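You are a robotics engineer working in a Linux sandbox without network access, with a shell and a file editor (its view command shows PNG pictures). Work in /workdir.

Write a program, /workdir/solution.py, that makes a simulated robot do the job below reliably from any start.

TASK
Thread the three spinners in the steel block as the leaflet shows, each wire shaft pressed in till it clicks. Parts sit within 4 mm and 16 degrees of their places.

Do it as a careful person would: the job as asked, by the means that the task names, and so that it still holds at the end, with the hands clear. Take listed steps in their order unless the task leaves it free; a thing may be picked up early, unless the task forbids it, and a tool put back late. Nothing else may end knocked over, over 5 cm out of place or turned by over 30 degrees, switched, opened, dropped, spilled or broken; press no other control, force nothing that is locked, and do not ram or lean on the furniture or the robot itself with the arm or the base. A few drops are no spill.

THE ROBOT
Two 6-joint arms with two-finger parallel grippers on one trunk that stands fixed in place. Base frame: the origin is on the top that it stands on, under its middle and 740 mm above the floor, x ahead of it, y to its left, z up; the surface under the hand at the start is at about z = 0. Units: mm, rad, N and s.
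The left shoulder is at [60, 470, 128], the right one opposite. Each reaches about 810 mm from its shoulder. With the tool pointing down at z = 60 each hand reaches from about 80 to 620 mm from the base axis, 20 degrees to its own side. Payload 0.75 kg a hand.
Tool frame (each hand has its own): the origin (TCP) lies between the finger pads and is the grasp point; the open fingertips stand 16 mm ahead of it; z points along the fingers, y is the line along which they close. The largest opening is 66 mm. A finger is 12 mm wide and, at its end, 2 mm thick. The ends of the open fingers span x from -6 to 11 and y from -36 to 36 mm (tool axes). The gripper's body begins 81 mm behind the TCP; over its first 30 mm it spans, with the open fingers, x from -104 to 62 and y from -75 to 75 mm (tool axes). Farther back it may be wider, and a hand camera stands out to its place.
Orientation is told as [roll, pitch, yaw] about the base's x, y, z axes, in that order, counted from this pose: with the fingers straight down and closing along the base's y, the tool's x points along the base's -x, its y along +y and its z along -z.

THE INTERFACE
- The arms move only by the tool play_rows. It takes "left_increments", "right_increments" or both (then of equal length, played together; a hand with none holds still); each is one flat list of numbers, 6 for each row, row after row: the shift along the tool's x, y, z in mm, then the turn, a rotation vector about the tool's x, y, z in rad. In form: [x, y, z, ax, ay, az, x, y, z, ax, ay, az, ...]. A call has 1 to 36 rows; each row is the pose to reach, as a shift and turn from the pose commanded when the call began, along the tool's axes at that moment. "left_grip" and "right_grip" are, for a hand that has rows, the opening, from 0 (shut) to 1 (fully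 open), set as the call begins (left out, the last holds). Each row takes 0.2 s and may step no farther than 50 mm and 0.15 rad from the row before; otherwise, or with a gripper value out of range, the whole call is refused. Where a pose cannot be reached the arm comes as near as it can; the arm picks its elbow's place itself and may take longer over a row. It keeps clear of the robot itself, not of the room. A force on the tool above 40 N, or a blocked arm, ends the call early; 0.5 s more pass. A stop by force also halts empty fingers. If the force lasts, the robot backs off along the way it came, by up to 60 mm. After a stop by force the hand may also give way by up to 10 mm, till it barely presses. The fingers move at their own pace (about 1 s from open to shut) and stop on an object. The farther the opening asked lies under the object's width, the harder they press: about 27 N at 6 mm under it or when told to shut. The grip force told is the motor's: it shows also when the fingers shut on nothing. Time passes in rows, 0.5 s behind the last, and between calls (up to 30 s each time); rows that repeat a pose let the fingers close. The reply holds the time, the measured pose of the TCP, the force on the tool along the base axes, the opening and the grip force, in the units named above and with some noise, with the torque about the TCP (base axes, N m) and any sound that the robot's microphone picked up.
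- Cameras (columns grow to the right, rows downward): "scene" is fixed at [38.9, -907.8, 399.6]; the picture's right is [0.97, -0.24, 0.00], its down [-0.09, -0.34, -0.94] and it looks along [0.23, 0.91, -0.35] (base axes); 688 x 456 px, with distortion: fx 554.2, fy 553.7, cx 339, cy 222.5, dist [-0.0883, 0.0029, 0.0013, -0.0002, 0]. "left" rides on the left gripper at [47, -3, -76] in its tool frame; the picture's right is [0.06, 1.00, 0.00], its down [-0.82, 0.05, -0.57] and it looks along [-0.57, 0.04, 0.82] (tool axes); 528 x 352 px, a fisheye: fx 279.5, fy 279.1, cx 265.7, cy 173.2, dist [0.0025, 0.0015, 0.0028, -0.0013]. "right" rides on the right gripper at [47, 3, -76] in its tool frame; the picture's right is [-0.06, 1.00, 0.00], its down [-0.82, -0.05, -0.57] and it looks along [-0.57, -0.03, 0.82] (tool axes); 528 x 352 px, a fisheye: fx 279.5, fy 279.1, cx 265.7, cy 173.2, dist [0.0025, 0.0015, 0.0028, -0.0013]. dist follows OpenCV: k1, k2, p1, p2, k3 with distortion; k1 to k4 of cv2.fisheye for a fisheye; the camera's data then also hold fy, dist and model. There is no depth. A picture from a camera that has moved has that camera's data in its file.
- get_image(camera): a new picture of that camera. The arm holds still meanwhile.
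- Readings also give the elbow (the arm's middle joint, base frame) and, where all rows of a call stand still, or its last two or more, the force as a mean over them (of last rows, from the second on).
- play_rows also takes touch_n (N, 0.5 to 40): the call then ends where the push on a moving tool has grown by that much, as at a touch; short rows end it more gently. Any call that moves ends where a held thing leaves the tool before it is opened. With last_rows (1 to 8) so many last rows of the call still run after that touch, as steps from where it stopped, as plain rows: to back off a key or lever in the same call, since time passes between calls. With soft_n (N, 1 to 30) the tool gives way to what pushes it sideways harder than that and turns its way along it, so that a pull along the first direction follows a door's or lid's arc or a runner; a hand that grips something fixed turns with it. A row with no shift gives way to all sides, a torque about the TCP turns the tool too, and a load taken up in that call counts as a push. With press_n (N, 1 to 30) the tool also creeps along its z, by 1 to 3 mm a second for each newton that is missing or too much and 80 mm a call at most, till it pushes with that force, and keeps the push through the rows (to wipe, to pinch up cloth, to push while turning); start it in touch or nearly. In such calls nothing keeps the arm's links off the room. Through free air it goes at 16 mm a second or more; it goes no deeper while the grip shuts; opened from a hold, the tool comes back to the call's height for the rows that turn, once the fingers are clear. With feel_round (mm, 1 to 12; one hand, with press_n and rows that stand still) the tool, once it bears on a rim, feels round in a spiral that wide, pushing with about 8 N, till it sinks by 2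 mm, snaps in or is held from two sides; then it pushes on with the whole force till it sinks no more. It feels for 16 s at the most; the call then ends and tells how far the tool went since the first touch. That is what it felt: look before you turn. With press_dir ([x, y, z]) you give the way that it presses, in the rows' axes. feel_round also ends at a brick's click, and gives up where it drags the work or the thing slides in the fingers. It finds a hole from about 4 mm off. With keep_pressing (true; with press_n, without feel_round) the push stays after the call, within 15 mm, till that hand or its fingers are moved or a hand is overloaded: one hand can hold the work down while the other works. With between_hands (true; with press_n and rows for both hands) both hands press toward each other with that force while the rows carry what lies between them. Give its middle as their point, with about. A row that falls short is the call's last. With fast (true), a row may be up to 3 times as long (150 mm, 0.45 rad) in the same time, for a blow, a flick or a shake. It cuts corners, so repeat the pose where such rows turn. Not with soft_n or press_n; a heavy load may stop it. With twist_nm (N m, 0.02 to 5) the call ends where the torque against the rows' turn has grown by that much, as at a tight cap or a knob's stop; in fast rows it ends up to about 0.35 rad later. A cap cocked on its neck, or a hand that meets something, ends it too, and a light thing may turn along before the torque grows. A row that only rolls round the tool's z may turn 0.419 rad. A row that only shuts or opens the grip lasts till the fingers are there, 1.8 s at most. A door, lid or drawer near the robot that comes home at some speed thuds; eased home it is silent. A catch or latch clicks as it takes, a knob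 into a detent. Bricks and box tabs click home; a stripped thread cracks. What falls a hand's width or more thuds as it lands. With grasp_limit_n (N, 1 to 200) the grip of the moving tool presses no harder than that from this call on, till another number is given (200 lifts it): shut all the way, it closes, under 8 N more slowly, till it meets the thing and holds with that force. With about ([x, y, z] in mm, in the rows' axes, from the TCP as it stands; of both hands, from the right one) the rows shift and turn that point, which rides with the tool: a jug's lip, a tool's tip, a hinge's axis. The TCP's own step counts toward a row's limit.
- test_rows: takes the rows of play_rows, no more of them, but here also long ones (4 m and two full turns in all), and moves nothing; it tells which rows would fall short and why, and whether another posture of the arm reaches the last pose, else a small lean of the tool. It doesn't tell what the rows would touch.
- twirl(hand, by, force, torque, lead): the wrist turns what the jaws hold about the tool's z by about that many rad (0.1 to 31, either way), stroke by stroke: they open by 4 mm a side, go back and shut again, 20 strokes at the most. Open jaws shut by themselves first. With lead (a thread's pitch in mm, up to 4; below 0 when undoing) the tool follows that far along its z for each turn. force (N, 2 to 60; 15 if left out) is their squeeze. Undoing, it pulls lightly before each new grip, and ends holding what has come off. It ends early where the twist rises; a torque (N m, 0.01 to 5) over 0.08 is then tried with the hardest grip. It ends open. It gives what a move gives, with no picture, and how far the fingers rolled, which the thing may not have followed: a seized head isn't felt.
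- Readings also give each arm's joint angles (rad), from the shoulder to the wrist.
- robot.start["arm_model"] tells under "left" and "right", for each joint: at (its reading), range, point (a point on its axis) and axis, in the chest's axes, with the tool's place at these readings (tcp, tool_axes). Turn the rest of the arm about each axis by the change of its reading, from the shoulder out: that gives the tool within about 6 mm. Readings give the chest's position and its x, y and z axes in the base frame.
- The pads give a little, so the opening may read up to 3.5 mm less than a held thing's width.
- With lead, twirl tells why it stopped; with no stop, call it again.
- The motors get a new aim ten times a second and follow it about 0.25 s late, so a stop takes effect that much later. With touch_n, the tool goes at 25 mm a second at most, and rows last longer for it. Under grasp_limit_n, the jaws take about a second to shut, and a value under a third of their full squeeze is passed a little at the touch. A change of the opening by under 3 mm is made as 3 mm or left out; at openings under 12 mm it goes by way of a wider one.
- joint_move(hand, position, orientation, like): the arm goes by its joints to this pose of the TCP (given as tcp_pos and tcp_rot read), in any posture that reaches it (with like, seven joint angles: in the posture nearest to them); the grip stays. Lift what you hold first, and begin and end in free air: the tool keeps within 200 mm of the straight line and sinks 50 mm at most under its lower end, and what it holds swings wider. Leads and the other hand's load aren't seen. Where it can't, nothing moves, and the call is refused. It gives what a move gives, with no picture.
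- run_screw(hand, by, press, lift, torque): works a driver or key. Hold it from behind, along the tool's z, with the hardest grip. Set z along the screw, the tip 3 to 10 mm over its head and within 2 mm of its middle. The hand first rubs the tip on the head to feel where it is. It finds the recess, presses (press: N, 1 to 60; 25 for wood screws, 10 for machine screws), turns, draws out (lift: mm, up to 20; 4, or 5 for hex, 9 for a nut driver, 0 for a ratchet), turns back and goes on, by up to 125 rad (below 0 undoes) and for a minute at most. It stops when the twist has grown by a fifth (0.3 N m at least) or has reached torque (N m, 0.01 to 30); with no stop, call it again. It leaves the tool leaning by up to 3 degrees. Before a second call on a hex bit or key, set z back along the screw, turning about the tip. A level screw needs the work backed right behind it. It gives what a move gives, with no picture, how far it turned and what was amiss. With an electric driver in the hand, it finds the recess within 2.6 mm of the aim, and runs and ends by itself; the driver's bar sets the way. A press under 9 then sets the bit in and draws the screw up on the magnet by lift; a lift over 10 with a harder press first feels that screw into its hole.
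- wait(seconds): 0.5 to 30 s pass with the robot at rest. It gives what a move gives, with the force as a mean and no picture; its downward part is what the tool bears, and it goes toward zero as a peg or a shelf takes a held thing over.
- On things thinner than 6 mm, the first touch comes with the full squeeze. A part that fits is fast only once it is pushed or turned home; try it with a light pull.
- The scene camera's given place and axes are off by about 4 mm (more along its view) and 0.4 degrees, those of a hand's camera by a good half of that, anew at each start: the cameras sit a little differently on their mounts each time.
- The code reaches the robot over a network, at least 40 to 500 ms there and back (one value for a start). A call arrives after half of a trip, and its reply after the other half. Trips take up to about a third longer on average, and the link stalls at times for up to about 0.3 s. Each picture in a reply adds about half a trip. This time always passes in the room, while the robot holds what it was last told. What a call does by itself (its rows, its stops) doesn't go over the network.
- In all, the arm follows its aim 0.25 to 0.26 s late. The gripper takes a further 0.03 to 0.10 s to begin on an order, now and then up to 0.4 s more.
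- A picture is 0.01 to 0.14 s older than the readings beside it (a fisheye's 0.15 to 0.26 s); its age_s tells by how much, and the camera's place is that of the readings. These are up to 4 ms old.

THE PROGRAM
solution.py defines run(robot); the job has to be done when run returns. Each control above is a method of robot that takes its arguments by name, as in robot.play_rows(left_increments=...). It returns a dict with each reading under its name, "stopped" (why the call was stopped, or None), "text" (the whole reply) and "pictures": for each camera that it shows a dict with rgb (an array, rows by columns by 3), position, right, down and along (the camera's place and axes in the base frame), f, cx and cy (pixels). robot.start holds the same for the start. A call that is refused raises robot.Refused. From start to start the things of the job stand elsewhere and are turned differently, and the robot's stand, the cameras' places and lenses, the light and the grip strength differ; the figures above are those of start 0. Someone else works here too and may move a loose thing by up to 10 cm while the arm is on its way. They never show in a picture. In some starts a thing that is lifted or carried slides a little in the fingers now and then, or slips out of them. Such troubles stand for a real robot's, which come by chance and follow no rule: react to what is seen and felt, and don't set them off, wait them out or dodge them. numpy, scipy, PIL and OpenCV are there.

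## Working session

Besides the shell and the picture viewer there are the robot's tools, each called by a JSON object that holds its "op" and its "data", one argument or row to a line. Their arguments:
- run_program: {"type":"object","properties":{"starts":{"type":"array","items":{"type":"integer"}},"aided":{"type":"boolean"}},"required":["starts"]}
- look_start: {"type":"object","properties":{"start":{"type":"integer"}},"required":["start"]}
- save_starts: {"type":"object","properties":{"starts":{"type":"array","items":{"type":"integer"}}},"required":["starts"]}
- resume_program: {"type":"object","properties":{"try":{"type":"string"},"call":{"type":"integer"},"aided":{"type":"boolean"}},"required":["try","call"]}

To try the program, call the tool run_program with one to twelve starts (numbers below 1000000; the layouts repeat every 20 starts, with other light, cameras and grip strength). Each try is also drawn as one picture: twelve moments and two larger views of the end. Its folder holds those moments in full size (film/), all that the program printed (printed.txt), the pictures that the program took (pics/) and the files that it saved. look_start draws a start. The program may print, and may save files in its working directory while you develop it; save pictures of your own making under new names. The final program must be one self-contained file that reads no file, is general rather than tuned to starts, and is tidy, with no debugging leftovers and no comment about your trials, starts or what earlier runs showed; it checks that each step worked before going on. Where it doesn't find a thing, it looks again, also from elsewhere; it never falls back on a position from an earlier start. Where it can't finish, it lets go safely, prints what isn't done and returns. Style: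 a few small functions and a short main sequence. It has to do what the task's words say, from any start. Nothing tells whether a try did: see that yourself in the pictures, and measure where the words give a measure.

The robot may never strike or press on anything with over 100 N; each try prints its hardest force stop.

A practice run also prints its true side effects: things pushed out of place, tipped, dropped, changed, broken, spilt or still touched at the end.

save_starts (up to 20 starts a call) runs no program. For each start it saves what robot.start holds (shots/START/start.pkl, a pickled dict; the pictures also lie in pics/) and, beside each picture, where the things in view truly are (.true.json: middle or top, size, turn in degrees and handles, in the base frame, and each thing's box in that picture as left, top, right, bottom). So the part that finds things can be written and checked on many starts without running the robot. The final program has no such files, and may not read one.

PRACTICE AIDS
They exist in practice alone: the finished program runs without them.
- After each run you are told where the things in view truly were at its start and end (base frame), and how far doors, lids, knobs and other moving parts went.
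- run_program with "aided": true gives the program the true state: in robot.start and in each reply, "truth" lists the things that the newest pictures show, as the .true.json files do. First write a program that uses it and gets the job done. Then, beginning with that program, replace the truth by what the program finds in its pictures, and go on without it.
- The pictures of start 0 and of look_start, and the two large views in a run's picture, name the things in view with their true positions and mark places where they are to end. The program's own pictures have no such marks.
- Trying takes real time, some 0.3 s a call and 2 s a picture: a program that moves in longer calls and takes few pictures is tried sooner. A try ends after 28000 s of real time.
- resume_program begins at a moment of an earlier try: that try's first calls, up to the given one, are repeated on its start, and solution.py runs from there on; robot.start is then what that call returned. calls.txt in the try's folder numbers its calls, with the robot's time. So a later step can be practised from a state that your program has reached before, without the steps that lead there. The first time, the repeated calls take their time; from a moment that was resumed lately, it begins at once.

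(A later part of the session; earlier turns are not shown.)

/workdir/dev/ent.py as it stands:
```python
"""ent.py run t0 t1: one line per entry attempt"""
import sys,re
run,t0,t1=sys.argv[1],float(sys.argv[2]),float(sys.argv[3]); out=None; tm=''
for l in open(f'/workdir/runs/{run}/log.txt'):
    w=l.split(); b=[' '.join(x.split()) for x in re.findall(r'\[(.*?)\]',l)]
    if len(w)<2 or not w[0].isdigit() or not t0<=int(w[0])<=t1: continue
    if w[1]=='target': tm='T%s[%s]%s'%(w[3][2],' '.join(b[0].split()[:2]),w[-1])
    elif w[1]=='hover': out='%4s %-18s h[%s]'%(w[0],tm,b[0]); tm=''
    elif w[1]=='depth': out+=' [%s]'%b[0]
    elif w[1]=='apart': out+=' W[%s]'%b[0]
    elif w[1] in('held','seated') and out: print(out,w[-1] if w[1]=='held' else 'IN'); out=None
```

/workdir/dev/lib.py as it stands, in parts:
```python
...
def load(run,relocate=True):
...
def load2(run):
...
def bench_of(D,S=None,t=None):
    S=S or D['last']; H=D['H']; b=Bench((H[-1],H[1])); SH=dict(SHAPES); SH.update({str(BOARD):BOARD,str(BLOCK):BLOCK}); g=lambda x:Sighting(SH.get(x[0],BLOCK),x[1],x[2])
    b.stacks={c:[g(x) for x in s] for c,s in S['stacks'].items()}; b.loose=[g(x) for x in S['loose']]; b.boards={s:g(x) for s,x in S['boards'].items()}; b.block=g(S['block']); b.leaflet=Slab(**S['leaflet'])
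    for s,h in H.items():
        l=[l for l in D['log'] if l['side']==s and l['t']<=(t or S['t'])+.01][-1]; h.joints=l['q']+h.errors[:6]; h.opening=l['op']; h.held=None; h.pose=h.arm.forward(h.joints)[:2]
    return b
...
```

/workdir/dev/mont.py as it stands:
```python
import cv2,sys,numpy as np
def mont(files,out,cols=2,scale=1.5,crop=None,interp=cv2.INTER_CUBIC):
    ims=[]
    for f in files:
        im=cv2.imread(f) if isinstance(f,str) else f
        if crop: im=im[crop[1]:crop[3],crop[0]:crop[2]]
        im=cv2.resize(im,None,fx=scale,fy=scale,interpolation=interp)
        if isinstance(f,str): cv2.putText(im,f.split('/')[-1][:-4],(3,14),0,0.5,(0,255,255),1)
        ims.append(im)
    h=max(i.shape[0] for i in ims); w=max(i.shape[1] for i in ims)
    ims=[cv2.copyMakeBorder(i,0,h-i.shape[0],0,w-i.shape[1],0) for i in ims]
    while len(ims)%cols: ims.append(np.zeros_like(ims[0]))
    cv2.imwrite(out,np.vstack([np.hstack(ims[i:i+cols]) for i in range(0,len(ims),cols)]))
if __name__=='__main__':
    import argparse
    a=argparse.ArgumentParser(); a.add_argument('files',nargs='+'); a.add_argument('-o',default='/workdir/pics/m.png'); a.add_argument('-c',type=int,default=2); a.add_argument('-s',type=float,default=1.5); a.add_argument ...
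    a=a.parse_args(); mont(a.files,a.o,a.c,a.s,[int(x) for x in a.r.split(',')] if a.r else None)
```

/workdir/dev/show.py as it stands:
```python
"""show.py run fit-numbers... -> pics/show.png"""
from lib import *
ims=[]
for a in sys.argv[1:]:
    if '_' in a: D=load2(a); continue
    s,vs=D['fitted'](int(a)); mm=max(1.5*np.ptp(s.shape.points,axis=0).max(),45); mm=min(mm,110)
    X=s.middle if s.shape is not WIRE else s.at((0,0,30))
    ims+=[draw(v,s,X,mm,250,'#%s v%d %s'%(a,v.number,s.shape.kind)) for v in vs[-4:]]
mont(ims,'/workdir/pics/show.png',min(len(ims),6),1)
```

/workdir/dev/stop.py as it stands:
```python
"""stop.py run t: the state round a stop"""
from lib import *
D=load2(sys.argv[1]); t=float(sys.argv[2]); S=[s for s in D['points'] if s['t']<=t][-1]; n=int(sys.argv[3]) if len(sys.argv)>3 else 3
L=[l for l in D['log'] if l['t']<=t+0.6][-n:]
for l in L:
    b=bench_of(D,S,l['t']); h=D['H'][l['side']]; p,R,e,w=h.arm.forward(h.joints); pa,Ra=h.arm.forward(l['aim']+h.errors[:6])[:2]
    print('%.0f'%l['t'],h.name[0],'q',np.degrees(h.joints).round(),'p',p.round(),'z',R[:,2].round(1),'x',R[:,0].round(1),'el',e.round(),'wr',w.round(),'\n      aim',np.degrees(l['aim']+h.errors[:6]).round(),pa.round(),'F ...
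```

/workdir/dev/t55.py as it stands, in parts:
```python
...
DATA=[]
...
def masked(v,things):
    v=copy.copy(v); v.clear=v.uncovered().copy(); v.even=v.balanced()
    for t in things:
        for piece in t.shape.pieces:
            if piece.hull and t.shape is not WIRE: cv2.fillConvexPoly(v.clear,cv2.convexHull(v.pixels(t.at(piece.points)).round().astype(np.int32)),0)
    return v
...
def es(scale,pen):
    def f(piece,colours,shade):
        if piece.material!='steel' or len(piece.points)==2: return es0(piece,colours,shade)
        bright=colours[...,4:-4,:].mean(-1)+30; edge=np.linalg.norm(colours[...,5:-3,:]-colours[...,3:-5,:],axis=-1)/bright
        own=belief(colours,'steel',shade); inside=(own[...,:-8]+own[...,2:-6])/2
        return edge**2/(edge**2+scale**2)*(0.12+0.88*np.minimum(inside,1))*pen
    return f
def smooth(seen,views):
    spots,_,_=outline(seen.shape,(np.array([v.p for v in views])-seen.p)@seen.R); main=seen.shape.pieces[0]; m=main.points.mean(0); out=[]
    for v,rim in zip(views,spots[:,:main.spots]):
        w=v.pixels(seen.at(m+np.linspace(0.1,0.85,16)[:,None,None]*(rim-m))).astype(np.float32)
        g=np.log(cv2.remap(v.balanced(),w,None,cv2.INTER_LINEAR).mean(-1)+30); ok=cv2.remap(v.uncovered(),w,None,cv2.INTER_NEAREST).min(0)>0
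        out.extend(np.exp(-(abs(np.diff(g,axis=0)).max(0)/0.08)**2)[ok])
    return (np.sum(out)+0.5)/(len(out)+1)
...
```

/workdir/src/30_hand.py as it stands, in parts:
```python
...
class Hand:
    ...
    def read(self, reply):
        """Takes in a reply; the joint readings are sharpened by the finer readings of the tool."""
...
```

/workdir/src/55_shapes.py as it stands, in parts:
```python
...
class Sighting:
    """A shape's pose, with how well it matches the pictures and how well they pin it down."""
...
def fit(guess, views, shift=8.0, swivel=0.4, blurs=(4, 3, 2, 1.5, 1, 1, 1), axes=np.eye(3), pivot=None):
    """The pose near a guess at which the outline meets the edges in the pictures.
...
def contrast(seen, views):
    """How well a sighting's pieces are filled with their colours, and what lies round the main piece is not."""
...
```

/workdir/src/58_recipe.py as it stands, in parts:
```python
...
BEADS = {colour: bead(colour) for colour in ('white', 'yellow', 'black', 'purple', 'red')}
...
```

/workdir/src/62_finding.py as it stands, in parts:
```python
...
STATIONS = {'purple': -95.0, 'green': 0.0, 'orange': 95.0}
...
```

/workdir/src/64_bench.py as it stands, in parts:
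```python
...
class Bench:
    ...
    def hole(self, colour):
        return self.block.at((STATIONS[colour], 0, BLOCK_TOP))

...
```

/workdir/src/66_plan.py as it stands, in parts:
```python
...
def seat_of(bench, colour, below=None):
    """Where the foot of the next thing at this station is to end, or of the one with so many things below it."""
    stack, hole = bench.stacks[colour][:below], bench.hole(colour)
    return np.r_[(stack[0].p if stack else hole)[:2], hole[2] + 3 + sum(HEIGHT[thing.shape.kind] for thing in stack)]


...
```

View /workdir/pics/show.png

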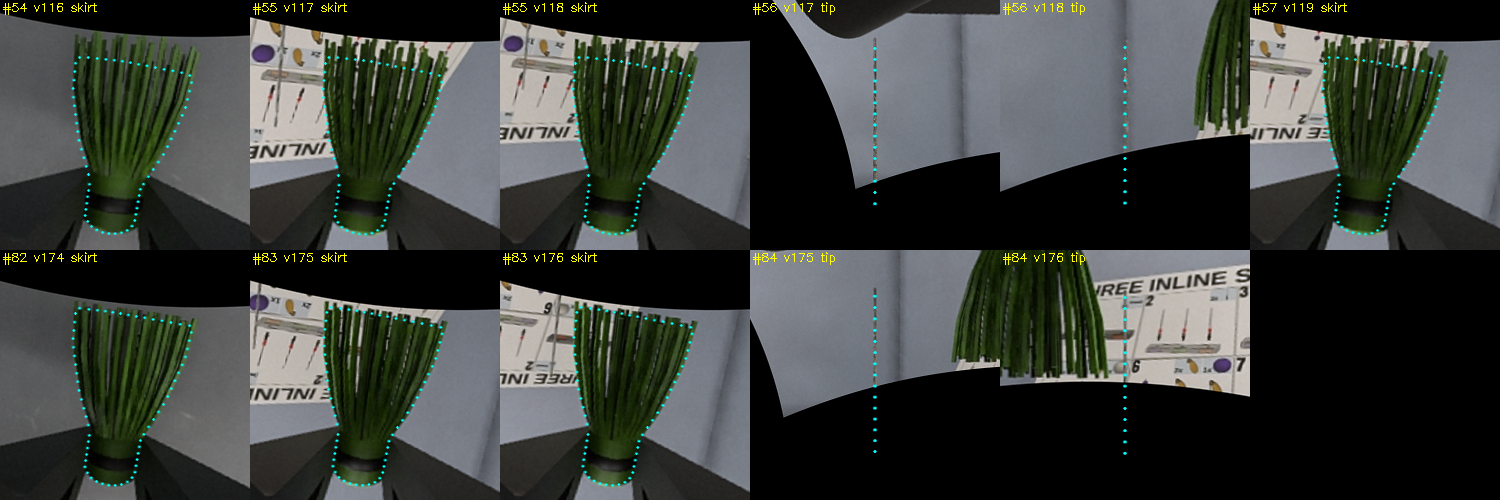

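```bash
cd /workdir; awk '$1>=920 && $1<=1040' runs/032_start2/log.txt | grep -a "loose\|held\|sharpen\|shut\|replanned" | cut -c1-170 | head -14; echo; for r in 032_start13 032_start17 032_start18; do echo $r; grep -a -A8 "replanned.*skirt.*lean \(9\|10\|8\)" runs/$r/log.txt | grep -a "loose\|replanned\|shut" | cut -c1-150; done
```

```text
  944   sharpen green skirt score 0.48 match 0.54 moved [-0.1 -2.5  1.0] turned 19.0 tilt 115.0 low -5.5 #52
  944   replanned left green skirt at [461.9 490.8  20.8] tilt 115 cost 5.0 w15 op28 lean 90 slant 25 pad [ 0.0 12.5]
  956   shut 13.7 off [ 1.6 -3.3 -2.4] [ 0.2 -0.1 -0.6]
  958    loose score 0.39 match 0.66 moved [-0.9  0.3  3.0] turned [ 0.0 -6.3  0.1] 
  958   held score 0.36 match 0.60 moved [-0.4  0.4 -1.0] turned [-0.1 -0.0  0.0] y 0.38 lean 90 op 13.7 #54
  975    loose score 0.44 match 0.72 moved [-2.6  0.6 -2.8] turned [-0.4 -6.5  0.0] 
  975   held score 0.37 match 0.68 moved [-0.0  0.5 -1.2] turned [-0.2 -0.0 -2.5] y 0.46 lean 90 op 13.7 #55
  990    loose score 0.37 match 0.68 moved [-0.4  0.5 -1.3] turned [-0.2 -3.3 -1.2] 
  990   held score 0.34 match 0.64 moved [ 0.0  0.4 -1.1] turned [-0.1 -0.0 -1.5] y 0.38 lean 90 op 13.7 #57
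  999    loose score 0.38 match 0.70 moved [-0.7  0.6 -1.5] turned [-0.4 -3.3 -1.7] 
  999   held score 0.36 match 0.64 moved [ 0.0  0.4 -1.2] turned [-0.2 -0.0 -1.4] y 0.39 lean 90 op 13.7 #58
 1010    loose score 0.38 match 0.68 moved [-0.7  0.5 -1.5] turned [-0.3 -2.9 -1.9] 
 1010   held score 0.34 match 0.64 moved [-0.0  0.4 -1.2] turned [-0.2 -0.0 -1.5] y 0.39 lean 90 op 13.7 #59
 1017    loose score 0.44 match 0.75 moved [-1.9  0.4 -2.4] turned [-0.1 -4.6 -0.1] 

032_start13
  512   replanned left green skirt at [365.3 115.1  19.4] tilt 103 cost 3.8 w15 op28 lean 90 slant 17 pad [ 2.5 12.5]
  525   shut 13.9 off [-0.2  0.1 -0.6] [-0.2  0.0  0.0]
  528    loose score 0.60 match 0.74 moved [-0.4  0.2  2.5] turned [0.0 2.4 0.6] 
  540    loose score 0.60 match 0.78 moved [-1.3  0.2 -0.3] turned [-0.2  1.6 -0.5] 
 1056   replanned left green skirt at [149.0 101.5  17.3] tilt 102 cost 2.2 w15 op28 lean 80 slant 22 pad [ 2.5 12.5]
 1082   shut 13.9 off [ 0.4 -0.6  0.8] [0.4 0.2 0.1]
 1085    loose score 0.55 match 0.72 moved [-0.3  0.4  2.7] turned [ 0.2  1.8 -0.8] 
 1099    loose score 0.54 match 0.75 moved [-0.6  0.6 -0.3] turned [ 0.5  1.5 -1.7] 
032_start17
  579   replanned left purple skirt at [261.3 391.5  19.3] tilt 103 cost 3.0 w15 op28 lean 100 slant 3 pad [ 2.5 10.5]
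  590   shut 13.6 off [-0.2  0.9  0.6] [-0.1  0.0  0.3]
  593    loose score 0.58 match 0.67 moved [-0.6  0.3  0.4] turned [-0.4  0.8 -0.3] 
  603    loose score 0.50 match 0.70 moved [1.0 0.2 0.1] turned [ 0.6  0.6 -1.3] 
032_start18
```

```bash
cd /workdir/dev; export OPENBLAS_NUM_THREADS=1; python3 ent.py 032_start13 520 900 | cut -c1-150 | head -16; echo; python3 ent.py 032_start17 590 950 | cut -c1-150 | head -16; echo;  python3 ent.py 032_start2 437 760 | cut -c1-150 | head -8
```

```text
 549 T2[-5.1 -0.7]#28   h[-0.5 0.2 1.7] [-0.2 -0.1 1.9] [1.6 0.2 3.2] [1.2 0.5 6.8] #29
 572                    h[0.2 0.5 5.1] [1.0 -1.2 2.5] [1.2 -1.2 5.3] #30
 585                    h[-0.2 0.3 2.2] [0.7 -0.9 -0.5] [1.0 -1.0 2.6] [1.3 -0.6 6.2] #31
 613 T1[1.2 -0.9]#33    h[-0.1 -0.4 3.7] [-0.3 0.3 0.0] [0.0 -0.9 3.9] [0.6 0.1 6.6] #34
 629                    h[0.5 0.2 4.7] [0.9 0.6 1.9] [1.2 0.0 5.0] #35
 643                    h[0.3 0.5 1.5] [0.1 -0.1 -1.0] [0.1 0.3 1.2] [0.2 0.1 4.9] #36
 675 T1[0.0 -0.0]#38    h[-0.5 0.1 2.7] [0.2 0.0 0.0] [1.2 1.2 1.4] [2.0 0.2 4.5] #39
 690                    h[-0.5 0.0 3.4] [-0.2 0.2 2.0] [0.0 -0.0 5.5] #40
 714                    h[1.4 -0.0 4.2] [1.5 0.8 1.8] [1.6 0.5 5.3] #41
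 731                    h[0.3 -0.3 3.9] [0.3 0.3 0.2] [-0.2 -0.6 1.6] [-0.4 -0.2 4.7] #42
 759 T1[-0.0 0.0]#44    h[-0.1 -0.4 4.5] [0.6 1.2 1.0] [0.7 0.7 2.6] [0.9 0.4 6.5] #45
 778                    h[0.2 0.3 2.5] [0.0 -0.4 1.8] [-0.1 -0.4 5.1] #46
 792                    h[-0.6 -0.2 2.6] [0.6 1.6 -1.7] [0.4 0.0 2.6] [0.6 0.3 6.2] #47
 811                    h[0.2 0.6 3.3] [0.7 0.3 1.9] [0.7 0.3 5.2] #48
 824                    h[0.6 0.2 3.4] [-0.9 -1.3 -0.9] [1.1 -0.1 0.4] [0.8 0.4 -0.4] W[5.9 0.1] #49

 623 T2[-0.3 0.7]#37    h[-8.3 -4.4 3.3] [0.6 0.5 1.5] [-3.6 -1.8 2.7] [-2.4 -3.5 6.5] #38
 649                    h[3.3 0.8 4.1] [-6.5 -1.5 0.3] [-5.2 -3.0 3.6] [-5.3 -1.9 7.2] #39
 675                    h[-0.2 -1.2 1.3] [-0.6 -0.9 1.6] [4.0 2.5 1.5] [3.1 2.3 5.2] #40
 704 T2[-2.0 0.7]#42    h[-0.0 -0.2 1.8] [0.2 0.1 1.7] [0.2 -0.0 4.5] #43
 719                    h[0.2 -0.3 2.1] [1.1 -0.3 2.1] [-3.1 -1.3 3.1] [-2.6 -1.0 7.0] #44
 733                    h[-0.4 0.1 3.2] [-0.3 0.4 1.5] [-0.3 0.0 4.7] #45
 767 T2[1.4 -0.4]#47    h[0.7 0.5 2.9] [0.6 -0.4 1.9] [0.7 0.1 5.2] #48
 789                    h[1.4 -0.5 4.3] [-0.6 -0.2 1.6] [0.2 -0.6 4.0] [-1.6 -0.6 5.3] #49
 813                    h[-1.3 0.1 4.8] [0.3 -0.0 1.7] [-0.9 0.1 2.1] [-0.9 -0.7 6.0] #50
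 838                    h[-1.8 -1.8 1.9] [1.8 1.8 -1.3] [0.5 0.4 1.7] [0.7 -0.0 4.7] #51
 873 T2[0.1 0.2]#53     h[1.4 0.1 3.5] [1.4 0.3 3.0] [1.4 0.2 5.2] #54
 895                    h[0.6 -1.0 4.9] [0.7 -0.3 1.8] [0.4 0.4 5.1] #55
 907                    h[-0.2 -0.1 1.1] [-0.7 -0.3 2.0] [-0.8 -0.5 4.1] #56
 922                    h[-0.3 0.1 3.0] [0.2 -0.8 3.5] [0.6 -0.9 4.7] #57

 488 T1[-0.9 0.3]#28    h[-0.2 0.1 2.3] [0.2 0.3 -0.6] [-0.2 0.3 0.6] [-0.2 0.0 4.7] #29
 501                    h[0.0 0.1 2.2] [0.0 -0.0 -1.8] [0.1 -0.0 1.8] [0.8 0.7 4.5] #30
 514                    h[0.2 0.2 4.0] [-0.1 -0.6 -0.7] [-0.3 -0.1 -0.3] [-0.5 -0.2 0.4] W[5.8 0.3] #31
 545 T1[0.1 -0.0]#33    h[-0.1 0.2 3.0] [-0.3 -0.8 1.0] [0.5 0.3 -0.7] [0.5 -0.0 0.2] W[6.8 -0.2] #34
 564                    h[0.1 0.1 2.2] [0.5 -0.7 1.0] [0.9 1.0 1.8] [1.0 0.7 5.7] #35
 577                    h[-0.4 -0.5 4.7] [0.1 0.2 -0.2] [-0.0 0.0 1.3] [-0.2 -0.3 4.8] #36
 606 T1[0.1 -0.0]#38    h[0.4 0.2 0.1] [-0.1 -0.1 -1.1] [-0.1 -0.1 0.8] [0.2 -0.7 -0.7] W[5.4 -0.2] #39
 625                    h[-0.3 0.3 2.1] [0.7 0.1 -1.2] [0.3 0.7 1.5] [0.4 0.6 5.5] #40
```

```bash
cd /workdir/dev; export OPENBLAS_NUM_THREADS=1; python3 show.py 032_start13 28 33 38 032_start2 28 33 032_start17 37; python3 stop.py 032_start17 628 4 | cut -c1-170
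```

```text
621 l q [  86.   25.  115. -135.   71.  154.] p [233. -36. 180.] z [ 0.7 -0.7  0.2] x [ 0.1 -0.1 -1. ] el [  74.  289.  375.] wr [  88.   97.  145.] 
      aim [  85.   23.  115. -134.   72.  153.] [240. -31. 205.] F [-1.8 -3.5 -9.2 -0.3 -0.1 -0.1] op 13.6 gaps [  4.  36.]
623 l q [  86.   25.  115. -135.   71.  154.] p [234. -35. 179.] z [ 0.7 -0.7  0.2] x [ 0.1 -0.1 -1. ] el [  74.  288.  375.] wr [  89.   97.  144.] 
      aim [  85.   25.  115. -134.   72.  153.] [245. -29. 179.] F [-3.  -4.9  6.   0.1  0.3 -0.3] op 13.6 gaps [  3.  37.]
626 l q [  85.   25.  115. -134.   72.  153.] p [243. -30. 175.] z [ 0.7 -0.6  0.2] x [ 0.1 -0.1 -1. ] el [  77.  286.  373.] wr [  95.   99.  140.] 
      aim [  84.   26.  115. -134.   72.  153.] [249. -27. 174.] F [-1.  -4.3  7.7  0.2  0.3 -0.2] op 13.6 gaps [  5.  38.]
628 l q [  85.   26.  115. -134.   72.  154.] p [239. -32. 173.] z [ 0.7 -0.6  0.2] x [ 0.1 -0.1 -1. ] el [  75.  284.  372.] wr [  90.   96.  138.] 
      aim [  86.   26.  115. -134.   73.  154.] [233. -35. 174.] F [ 4.5  6.4  7.8  0.2  0.2 -0.2] op 13.6 gaps [  2.  36.]
```

View /workdir/pics/show.png

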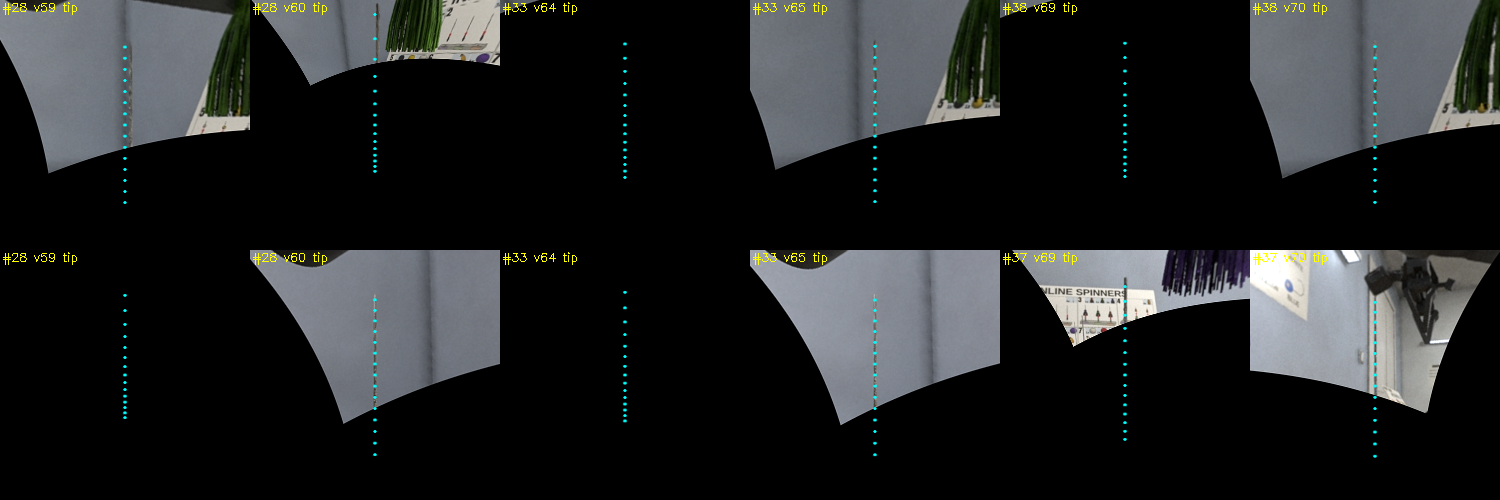

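```bash
cd /workdir/dev; export OPENBLAS_NUM_THREADS=1; cat > t56.py <<'E'
from lib import *
A=[];FF=[]
for run in sorted(glob.glob('/workdir/runs/032_start*')):
    D=pickle.load(open(run+'/D.pkl','rb')); A+=[l['lag']*1e3 for l in D['log']]
    F=np.array([np.linalg.norm(l['F'][:3]) for l in D['log']]); q=np.array([l['q'] for l in D['log']]); FF.append(np.c_[F,np.degrees(q)])
    if run.endswith('17'):
        for l in D['log']:
            if 596<l['t']<630 and l['side']<0: print('%.0f'%l['t'],(l['lag']*1e3).round().ravel().astype(int),((l['aim']-l['q'])*1e3).round().astype(int))
A=np.array(A)
for p in (0.1,2,50,98,99.9): print(p,np.percentile(A,p,axis=0).round().ravel().astype(int))
FF=np.vstack(FF)
for lo,hi in ((0,35),(35,45),(45,55),(55,70),(70,100),(100,180)):
    k=(FF[:,3]>lo)&(FF[:,3]<=hi); print('elbow',lo,hi,k.sum(),np.percentile(FF[k,0],[50,90,99,100]).round() if k.any() else '')
for lo,hi in ((0,15),(15,20),(20,25),(25,35),(35,60),(60,180)):
    k=(FF[:,5]>lo)&(FF[:,5]<=hi)&(FF[:,3]>60); print('wrist',lo,hi,k.sum(),np.percentile(FF[k,0],[50,90,99,100]).round() if k.any() else '')
E
python3 t56.py
```

```text
601 [ -1 -24  -9  -3 -10   3   3   6   1   1   0   6] [ -1  -3  -8 -11  -1   5]
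603 [ -2 -26  -9  -8  -5   3   1   1   1  -1   2   5] [ -1   1   2 -11   9   3]
606 [ -1 -26  -8 -10  -3   2   1   1   2  -2   7   4] [ 21 -14 -14 -21   0  22]
608 [  2 -29 -12 -13  -1   9   8  -6   0  -9   7   7] [ 27   4   4 -22   4  24]
610 [  4 -27 -11 -18  -2  12  15   0   3 -11   5  14] [ 31   7   5 -27   1  36]
612 [  7 -25 -11 -23  -3  15  23   4   3 -13   4  21] [ 31   2   1 -21  -4  18]
614 [  9 -25 -11 -22  -3  14  28   3   3 -13   2  19] [ 34 -32  -8 -24  -5  17]
616 [ 11 -29 -10 -23  -4  16  31   2   3 -16   2  20] [ 36   2   3 -32  -2  22]
617 [ 11 -29 -10 -29  -5  17  32   2   3 -18   1  21] [ -1 -36  -8 -13   0  10]
619 [ 10 -33 -10 -26  -2  15  29   0   3 -17   2  21] [-11   1  -3   2   8  -1]
621 [  3 -33 -10 -23   0  14  27   0   2  -9   6  18] [-14 -40 -10   7   7 -16]
623 [ -4 -35 -10 -20   0   7  24   0   2  -2   6  15] [-17  -1   3  12   9 -13]
626 [-12 -35 -10 -17   0  -1  21   0   2   5   6  12] [-9  3  0  8  6 -6]
628 [-12 -35 -10 -17   0  -1  21   0   2   5   6  12] [11  3 -3 -6  8  5]
0.1 [-10 -58 -40 -19 -45 -19  -4 -22 -20 -10 -35  -8]
2 [ -7 -53 -23 -11 -12  -9  -1 -17  -7  -5  -4  -3]
50 [ -2 -40 -12  -3  -4  -3   3  -5   2   4   3   3]
98 [  2 -21  -1   6   3   5   7   4  13  12  10  11]
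99.9 [  7 -16  26  10   7  12  23  19  50  21  15  19]
elbow 0 35 203 [ 29.  33.  34.  35.]
elbow 35 45 409 [ 26.  33.  37.  38.]
elbow 45 55 1896 [ 23.  29.  32.  37.]
elbow 55 70 3348 [ 17.  26.  31.  38.]
elbow 70 100 3283 [ 13.  20.  25.  31.]
elbow 100 180 4576 [  8.  13.  18.  31.]
wrist 0 15 0 
wrist 15 20 8 [  5.  12.  12.  12.]
wrist 20 25 75 [  7.  13.  16.  19.]
wrist 25 35 675 [  7.  14.  20.  25.]
wrist 35 60 2204 [  7.  16.  24.  31.]
wrist 60 180 6879 [ 11.  21.  27.  38.]
```

```bash
cd /workdir/dev; export OPENBLAS_NUM_THREADS=1; cat > t57.py <<'E'
from lib import *
import re
W=[]
for run in sorted(glob.glob('/workdir/runs/032_start*')):
    D=pickle.load(open(run+'/D.pkl','rb')); lines=[l for l in open(run+'/log.txt') if l.split() and l.split()[0].isdigit()]; T=np.array([int(l.split()[0]) for l in lines]); last=-99
    for l in D['log'][2:]:
        e=(l['aim']-l['q'])*1e3; W.append(e)
        if abs(e[0])>13 and abs(e[0])<100:
            if l['t']-last>25:
                k=np.searchsorted(T,l['t']-0.5); part=[x for x in lines[:k] if '=====' in x][-1:] or ['']
                w=lines[min(k,len(lines)-1)].split()[1]
                if w not in('push','apart'): print(run[-2:],'%.0f'%l['t'],e.round().astype(int),' '.join(part[0].split()[2:5]),'| prev',lines[k-1].split()[1],'next',w)
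            last=l['t']
print(np.percentile(abs(np.array(W)),[50,90,99],axis=0).round())
E
python3 t57.py
```

```text
t1 480 [ 13 -18   4   2  -2  11] orange orange skirt | prev on next =====
t1 973 [ 17 -19 -15   1   4  17] purple brass weight | prev on next =====
t1 1740 [15 -1 -5 -3 -3 15] orange gold blade | prev lay next on
t1 1965 [ 17 -31  -9  -9   9  21] orange gold blade | prev on next =====
t1 2208 [-15   3   1   7   1 -19] orange white bead | prev plan next sharpen
t1 2980 [-17 -20 -14  -1  -2 -12] align orange {'look_first': | prev on next on
10 419 [-14 -17   2   3  -1  -8] purple purple skirt | prev lay next plan
10 598 [-14 -20   8   5  -5 -10] green green skirt | prev on next =====
13 719 [ 13   3 -15   7   4  -3] green green skirt | prev depth next depth
13 2636 [-14 -17   8   9   1 -11] green gold blade | prev lay next on
13 2774 [-13 -21   2  10   6  -8] green gold blade | prev !!!!! next on
13 3419 [-13 -20  -3   4   7  -9] orange white bead | prev on next =====
14 3971 [-13 -20   1   3  -7 -16] green red bead | prev on next =====
15 207 [-13  47  14 -53   8   5] purple steel wire | prev push next >>
16 603 [-13 -19 -21   3   7  -8] orange steel wire | prev on next =====
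16 922 [-22 -17  -4   9  -9  -4] purple brass weight | prev descent next loose
16 1164 [ -16   20  -29   22  -12 -261] purple brass weight | prev descent next >>
17 48 [-15 -21   5  10   4 -17]  | prev on next ready:
17 412 [ 14 -19 -11   8  -3   3] orange orange skirt | prev descent next hover
17 606 [ 21 -14 -14 -21   0  22] purple purple skirt | prev descent next hover
17 777 [ 14   7   4   0   9   5] purple purple skirt | prev held next hover
18 56 [-16 -18   7  11   0 -17]  | prev !!!!! next ready:
18 1478 [ 13  -9 -15  18  -2  -2] purple purple skirt | prev held next hover
18 2089 [-14   8   6  30  -8 -42] purple white bead | prev plan next sharpen
18 2604 [ 15 -32  -9  -3   0  11] purple white bead | prev !!!!! next on
18 2756 [-16 -18 -11   1   3 -18] orange gold blade | prev on next =====
18 3931 [ 14 -26 -11  -2   3   5] align purple {} | prev !!!!! next on
18 4119 [-14 -14 -11   1   2  -5] align purple {} | prev !!!!! next on
19 1248 [-19   3   0  -4  -5 -15] orange gold blade | prev replanned next shut
19 1880 [ 13   2 -16  -5   5  18] orange gold blade | prev !!!!! next on
19 2175 [-18 -10  -2  11  -2 -19] orange gold blade | prev !!!!! next on
t2 345 [-13  36  22 -47  -4   5] purple steel wire | prev push next >>
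t2 1105 [14  1  1 17 -4  1] green green skirt | prev hover next depth
t2 3610 [-13 -17   4  11   2 -19] green gold blade | prev !!!!! next on
t6 924 [ 13 -21   0   1   4  17] green brass weight | prev !!!!! next on
t6 3979 [ 17 -24   5   0   6  14] orange white bead | prev replanned next shut
[[  2.  11.   6.   4.   4.   3.]
 [  6.  46.  16.  10.   9.   9.]
 [ 11.  55.  30.  20.  16.  17.]]
```

```bash
cd /workdir/dev; export OPENBLAS_NUM_THREADS=1; python3 stop.py 032_start16 440 3 | cut -c1-170; python3 stop.py 032_start6 815 3 | cut -c1-170; grep -a -B6 -A2 "left the tool" ../runs/032_start13/log.txt ../runs/032_start6/log.txt | cut -d: -f2- | cut -c1-200 | sed 's/^.*log.txt-//' | grep -v '!!!!!'
```

```text
431 l q [ 84.  26. 102. -64.  29.  89.] p [197. -54.  45.] z [ 0.5 -0.5 -0.7] x [-0.5  0.5 -0.7] el [  77.  285.  370.] wr [ 100.   49.  186.] 
      aim [ 85.  24. 102. -64.  29.  89.] [197. -58.  62.] F [ 0.4  1.6 -2.2 -0.1  0.  -0.1] op 17.5 gaps [  6.  19.]
434 l q [ 86.  22. 105. -62.  31.  89.] p [184. -41.  65.] z [ 0.5 -0.5 -0.7] x [-0.5  0.5 -0.7] el [  70.  304.  383.] wr [  87.   63.  206.] 
      aim [ 86.  19. 105. -62.  31.  88.] [183. -42.  86.] F [  2.1 -14.1  -6.6  -0.2   0.1  -0.4] op 17.5 gaps [ 12.  11.]
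440 l q [ 83.   8. 108. -77.  18.  88.] p [189. -51. 181.] z [ 0.4 -0.8 -0.5] x [-0.3  0.4 -0.9] el [  72.  368.  415.] wr [ 107.  102.  280.] 
      aim [ 82.  13. 114. -75.  17.  89.] [184. -25.  98.] F [-0.4  5.7 -2.8 -0.1  0.1 -0.4] op 17.5 gaps [ 42.  38.]
807 l q [ 20.  20.  98.   1.  65.  23.] p [ 447.  321.   47.] z [-0.1 -0.  -1. ] x [-1.  -0.1  0.1] el [ 212.  413.  389.] wr [ 459.  321.  246.] 
      aim [ 20.  20.  98.   1.  65.  23.] [ 449.  320.   52.] F [-3.8  1.6 -3.9 -0.1 -0.3  0. ] op 16.1 gaps [ 17.  18.]
813 l q [ 20.  12.  71.   1.  99.  24.] p [ 445.  321.  244.] z [-0. -0. -1.] x [-1.  -0.1  0. ] el [ 175.  427.  410.] wr [ 454.  323.  444.] 
      aim [ 20.  13.  71.   1.  99.  24.] [ 448.  321.  240.] F [-14.8   4.5  -7.8  -0.1  -0.4  -0. ] op 16.1 gaps [ 89.  52.]
814 l q [ 20.  12.  71.   1.  99.  24.] p [ 445.  322.  245.] z [-0. -0. -1.] x [-1.  -0.1  0. ] el [ 175.  427.  410.] wr [ 454.  323.  444.] 
      aim [ 20.  13.  71.   1.  99.  24.] [ 448.  321.  240.] F [ 3.6 -1.   0.   0.   0.1 -0. ] op 16.1 gaps [ 90.  52.]
 1950 ===== green gold blade cpu 84 calls 894
 1950  plan right gold blade at [294.2 -92.0  14.9] tilt 59 cost 10.6 w8 op21 lean 60 slant 28 pad [10.0 14.5]
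 1967   sharpen gold blade score 0.54 match 0.61 moved [-0.0 -1.0  1.0] turned 0.9 tilt 58.2 low 1.0 #112
 1967   replanned right gold blade at [294.2 -93.0  16.0] tilt 58 cost 9.9 w8 op21 lean 60 slant 27 pad [10.0 14.5]
 1986   shut 7.3 off [ 0.1 -0.9  0.8] [ 0.1  0.2 -0.1]
 1986   in hand y 0.9 #113
 1989    >> stopped in row 7 (right hand): the held thing left the tool; the commanded pose is now the measured one
 2147   on station score 0.01 match 0.16 off [-0.4 11.0  6.2] tilt 13.7 heading 61.4 #114
 2154   on station score 0.01 match 0.16 off [0.3 9.0 1.9] tilt 13.6 heading 67.1 #115
--
  783 ===== green brass weight cpu 48 calls 393
  783  plan left brass weight at [437.3 319.3   7.7] tilt 94 cost 1.8 w14 op27 lean 90 slant 4 pad [ 2.5 12.5]
  792   sharpen brass weight score 0.34 match 0.40 moved [0.3 0.5 1.3] turned 1.4 tilt 93.1 low 1.4 #47
  792   replanned left brass weight at [437.6 319.6   8.8] tilt 93 cost 1.7 w14 op27 lean 90 slant 3 pad [ 2.5 10.5]
  804   shut 12.7 off [ 0.9  0.4 -1.0] [-0.0  0.2 -0.0]
  804   in hand y -0.4 #48
  806    >> stopped in row 6 (left hand): the held thing left the tool; the commanded pose is now the measured one
  951   on station score 0.00 match 0.04 off [-0.3 -0.1  7.4] tilt 3.5 heading 0.0 #49
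  956   on station score 0.00 match 0.03 off [-0.6 -1.2 38.6] tilt 2.9 heading 9.2 #50
```

```bash
cd /workdir; cp -r src src_032; cd dev; export OPENBLAS_NUM_THREADS=1; cat > t58.py <<'E'
import lib
from lib import *
exec(open('t55.py').read().split("for r,k,tr")[0].split("def masked")[1].join(["def masked",""]))
W=BEADS['white']; DATA=[]
for run in sorted(glob.glob('/workdir/runs/032_start*')):
    run=os.path.basename(run); D=load2(run); F=D['fits']; b=bench_of(D)
    for k,f in enumerate(F):
        if not f['word'].startswith('  on'): continue
        c=min(STATIONS,key=lambda c:np.linalg.norm((b.hole(c)-f['p'])[:2])); st=b.stacks[c]
        n={'purple':3,'orange':5}.get(c)
        if n is None or len(st)<n: continue
        if f['shape']=='bead white' and len(st)>n and abs(f['p'][2]-seat_of(b,c,n)[2])<4: kind='pos' if f['score']>0.045 else '?'
        elif f['shape']==st[n-1].shape.kind+' '+st[n-1].shape.colour and f['score']>0.25 and abs(f['p'][2]-st[n-1].p[2])<1: kind='neg'
        else: continue
        DATA.append((kind,run[-2:],k,np.r_[f['p'][:2],seat_of(b,c,n)[2]],D['fitted'](k)[1][:2],st[:n]))
def test(seat,vs,sm):
    f=fit(fit(Sighting(W,seat,np.eye(3)),vs,(1,1,5),0.01,(8,5,3,1.5)),vs,(1,1,5),0.01,(3,2,1.5,1,1)); return f.match*contrast(f,vs)*(smooth(f,vs) if sm else 1)*(np.linalg.norm(f.p-seat)<4)
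R={}
for kind,r,k,seat,vs,below in DATA:
    mv=[masked(v,below) for v in vs]; o=[]
    W.pieces[0].material='white'; lib.edge_signs=es0; o+=[test(seat,vs,0),test(seat,mv,0)]
    for v in mv: v.shade=1.8
    o.append(test(seat,mv,0))
    for v in mv: v.shade=1.0
    W.pieces[0].material='steel'; lib.edge_signs=es(0.08,1); o+=[test(seat,mv,0),test(seat,mv,1)]
    R.setdefault(kind,[]).append(o)
for kind,o in R.items():
    print(kind,len(o))
    for c in np.array(o).T: print('   ',np.sort(c)[[0,1,2,len(c)//2,-3,-2,-1]] if len(c)>3 else c)
E
python3 t58.py
```

```text
neg 29
    [ 0.    0.    0.    0.    0.1   0.18  0.33]
    [ 0.    0.    0.    0.    0.07  0.22  0.36]
    [ 0.    0.    0.    0.02  0.22  0.36  0.36]
    [ 0.    0.    0.    0.1   0.73  0.76  0.79]
    [ 0.    0.    0.    0.06  0.51  0.54  0.61]
pos 19
    [ 0.05  0.05  0.07  0.15  0.28  0.28  0.31]
    [ 0.04  0.04  0.06  0.14  0.3   0.3   0.32]
    [ 0.08  0.08  0.09  0.19  0.34  0.45  0.52]
    [ 0.63  0.63  0.64  0.73  0.77  0.77  0.78]
    [ 0.45  0.46  0.47  0.53  0.58  0.6   0.62]
```

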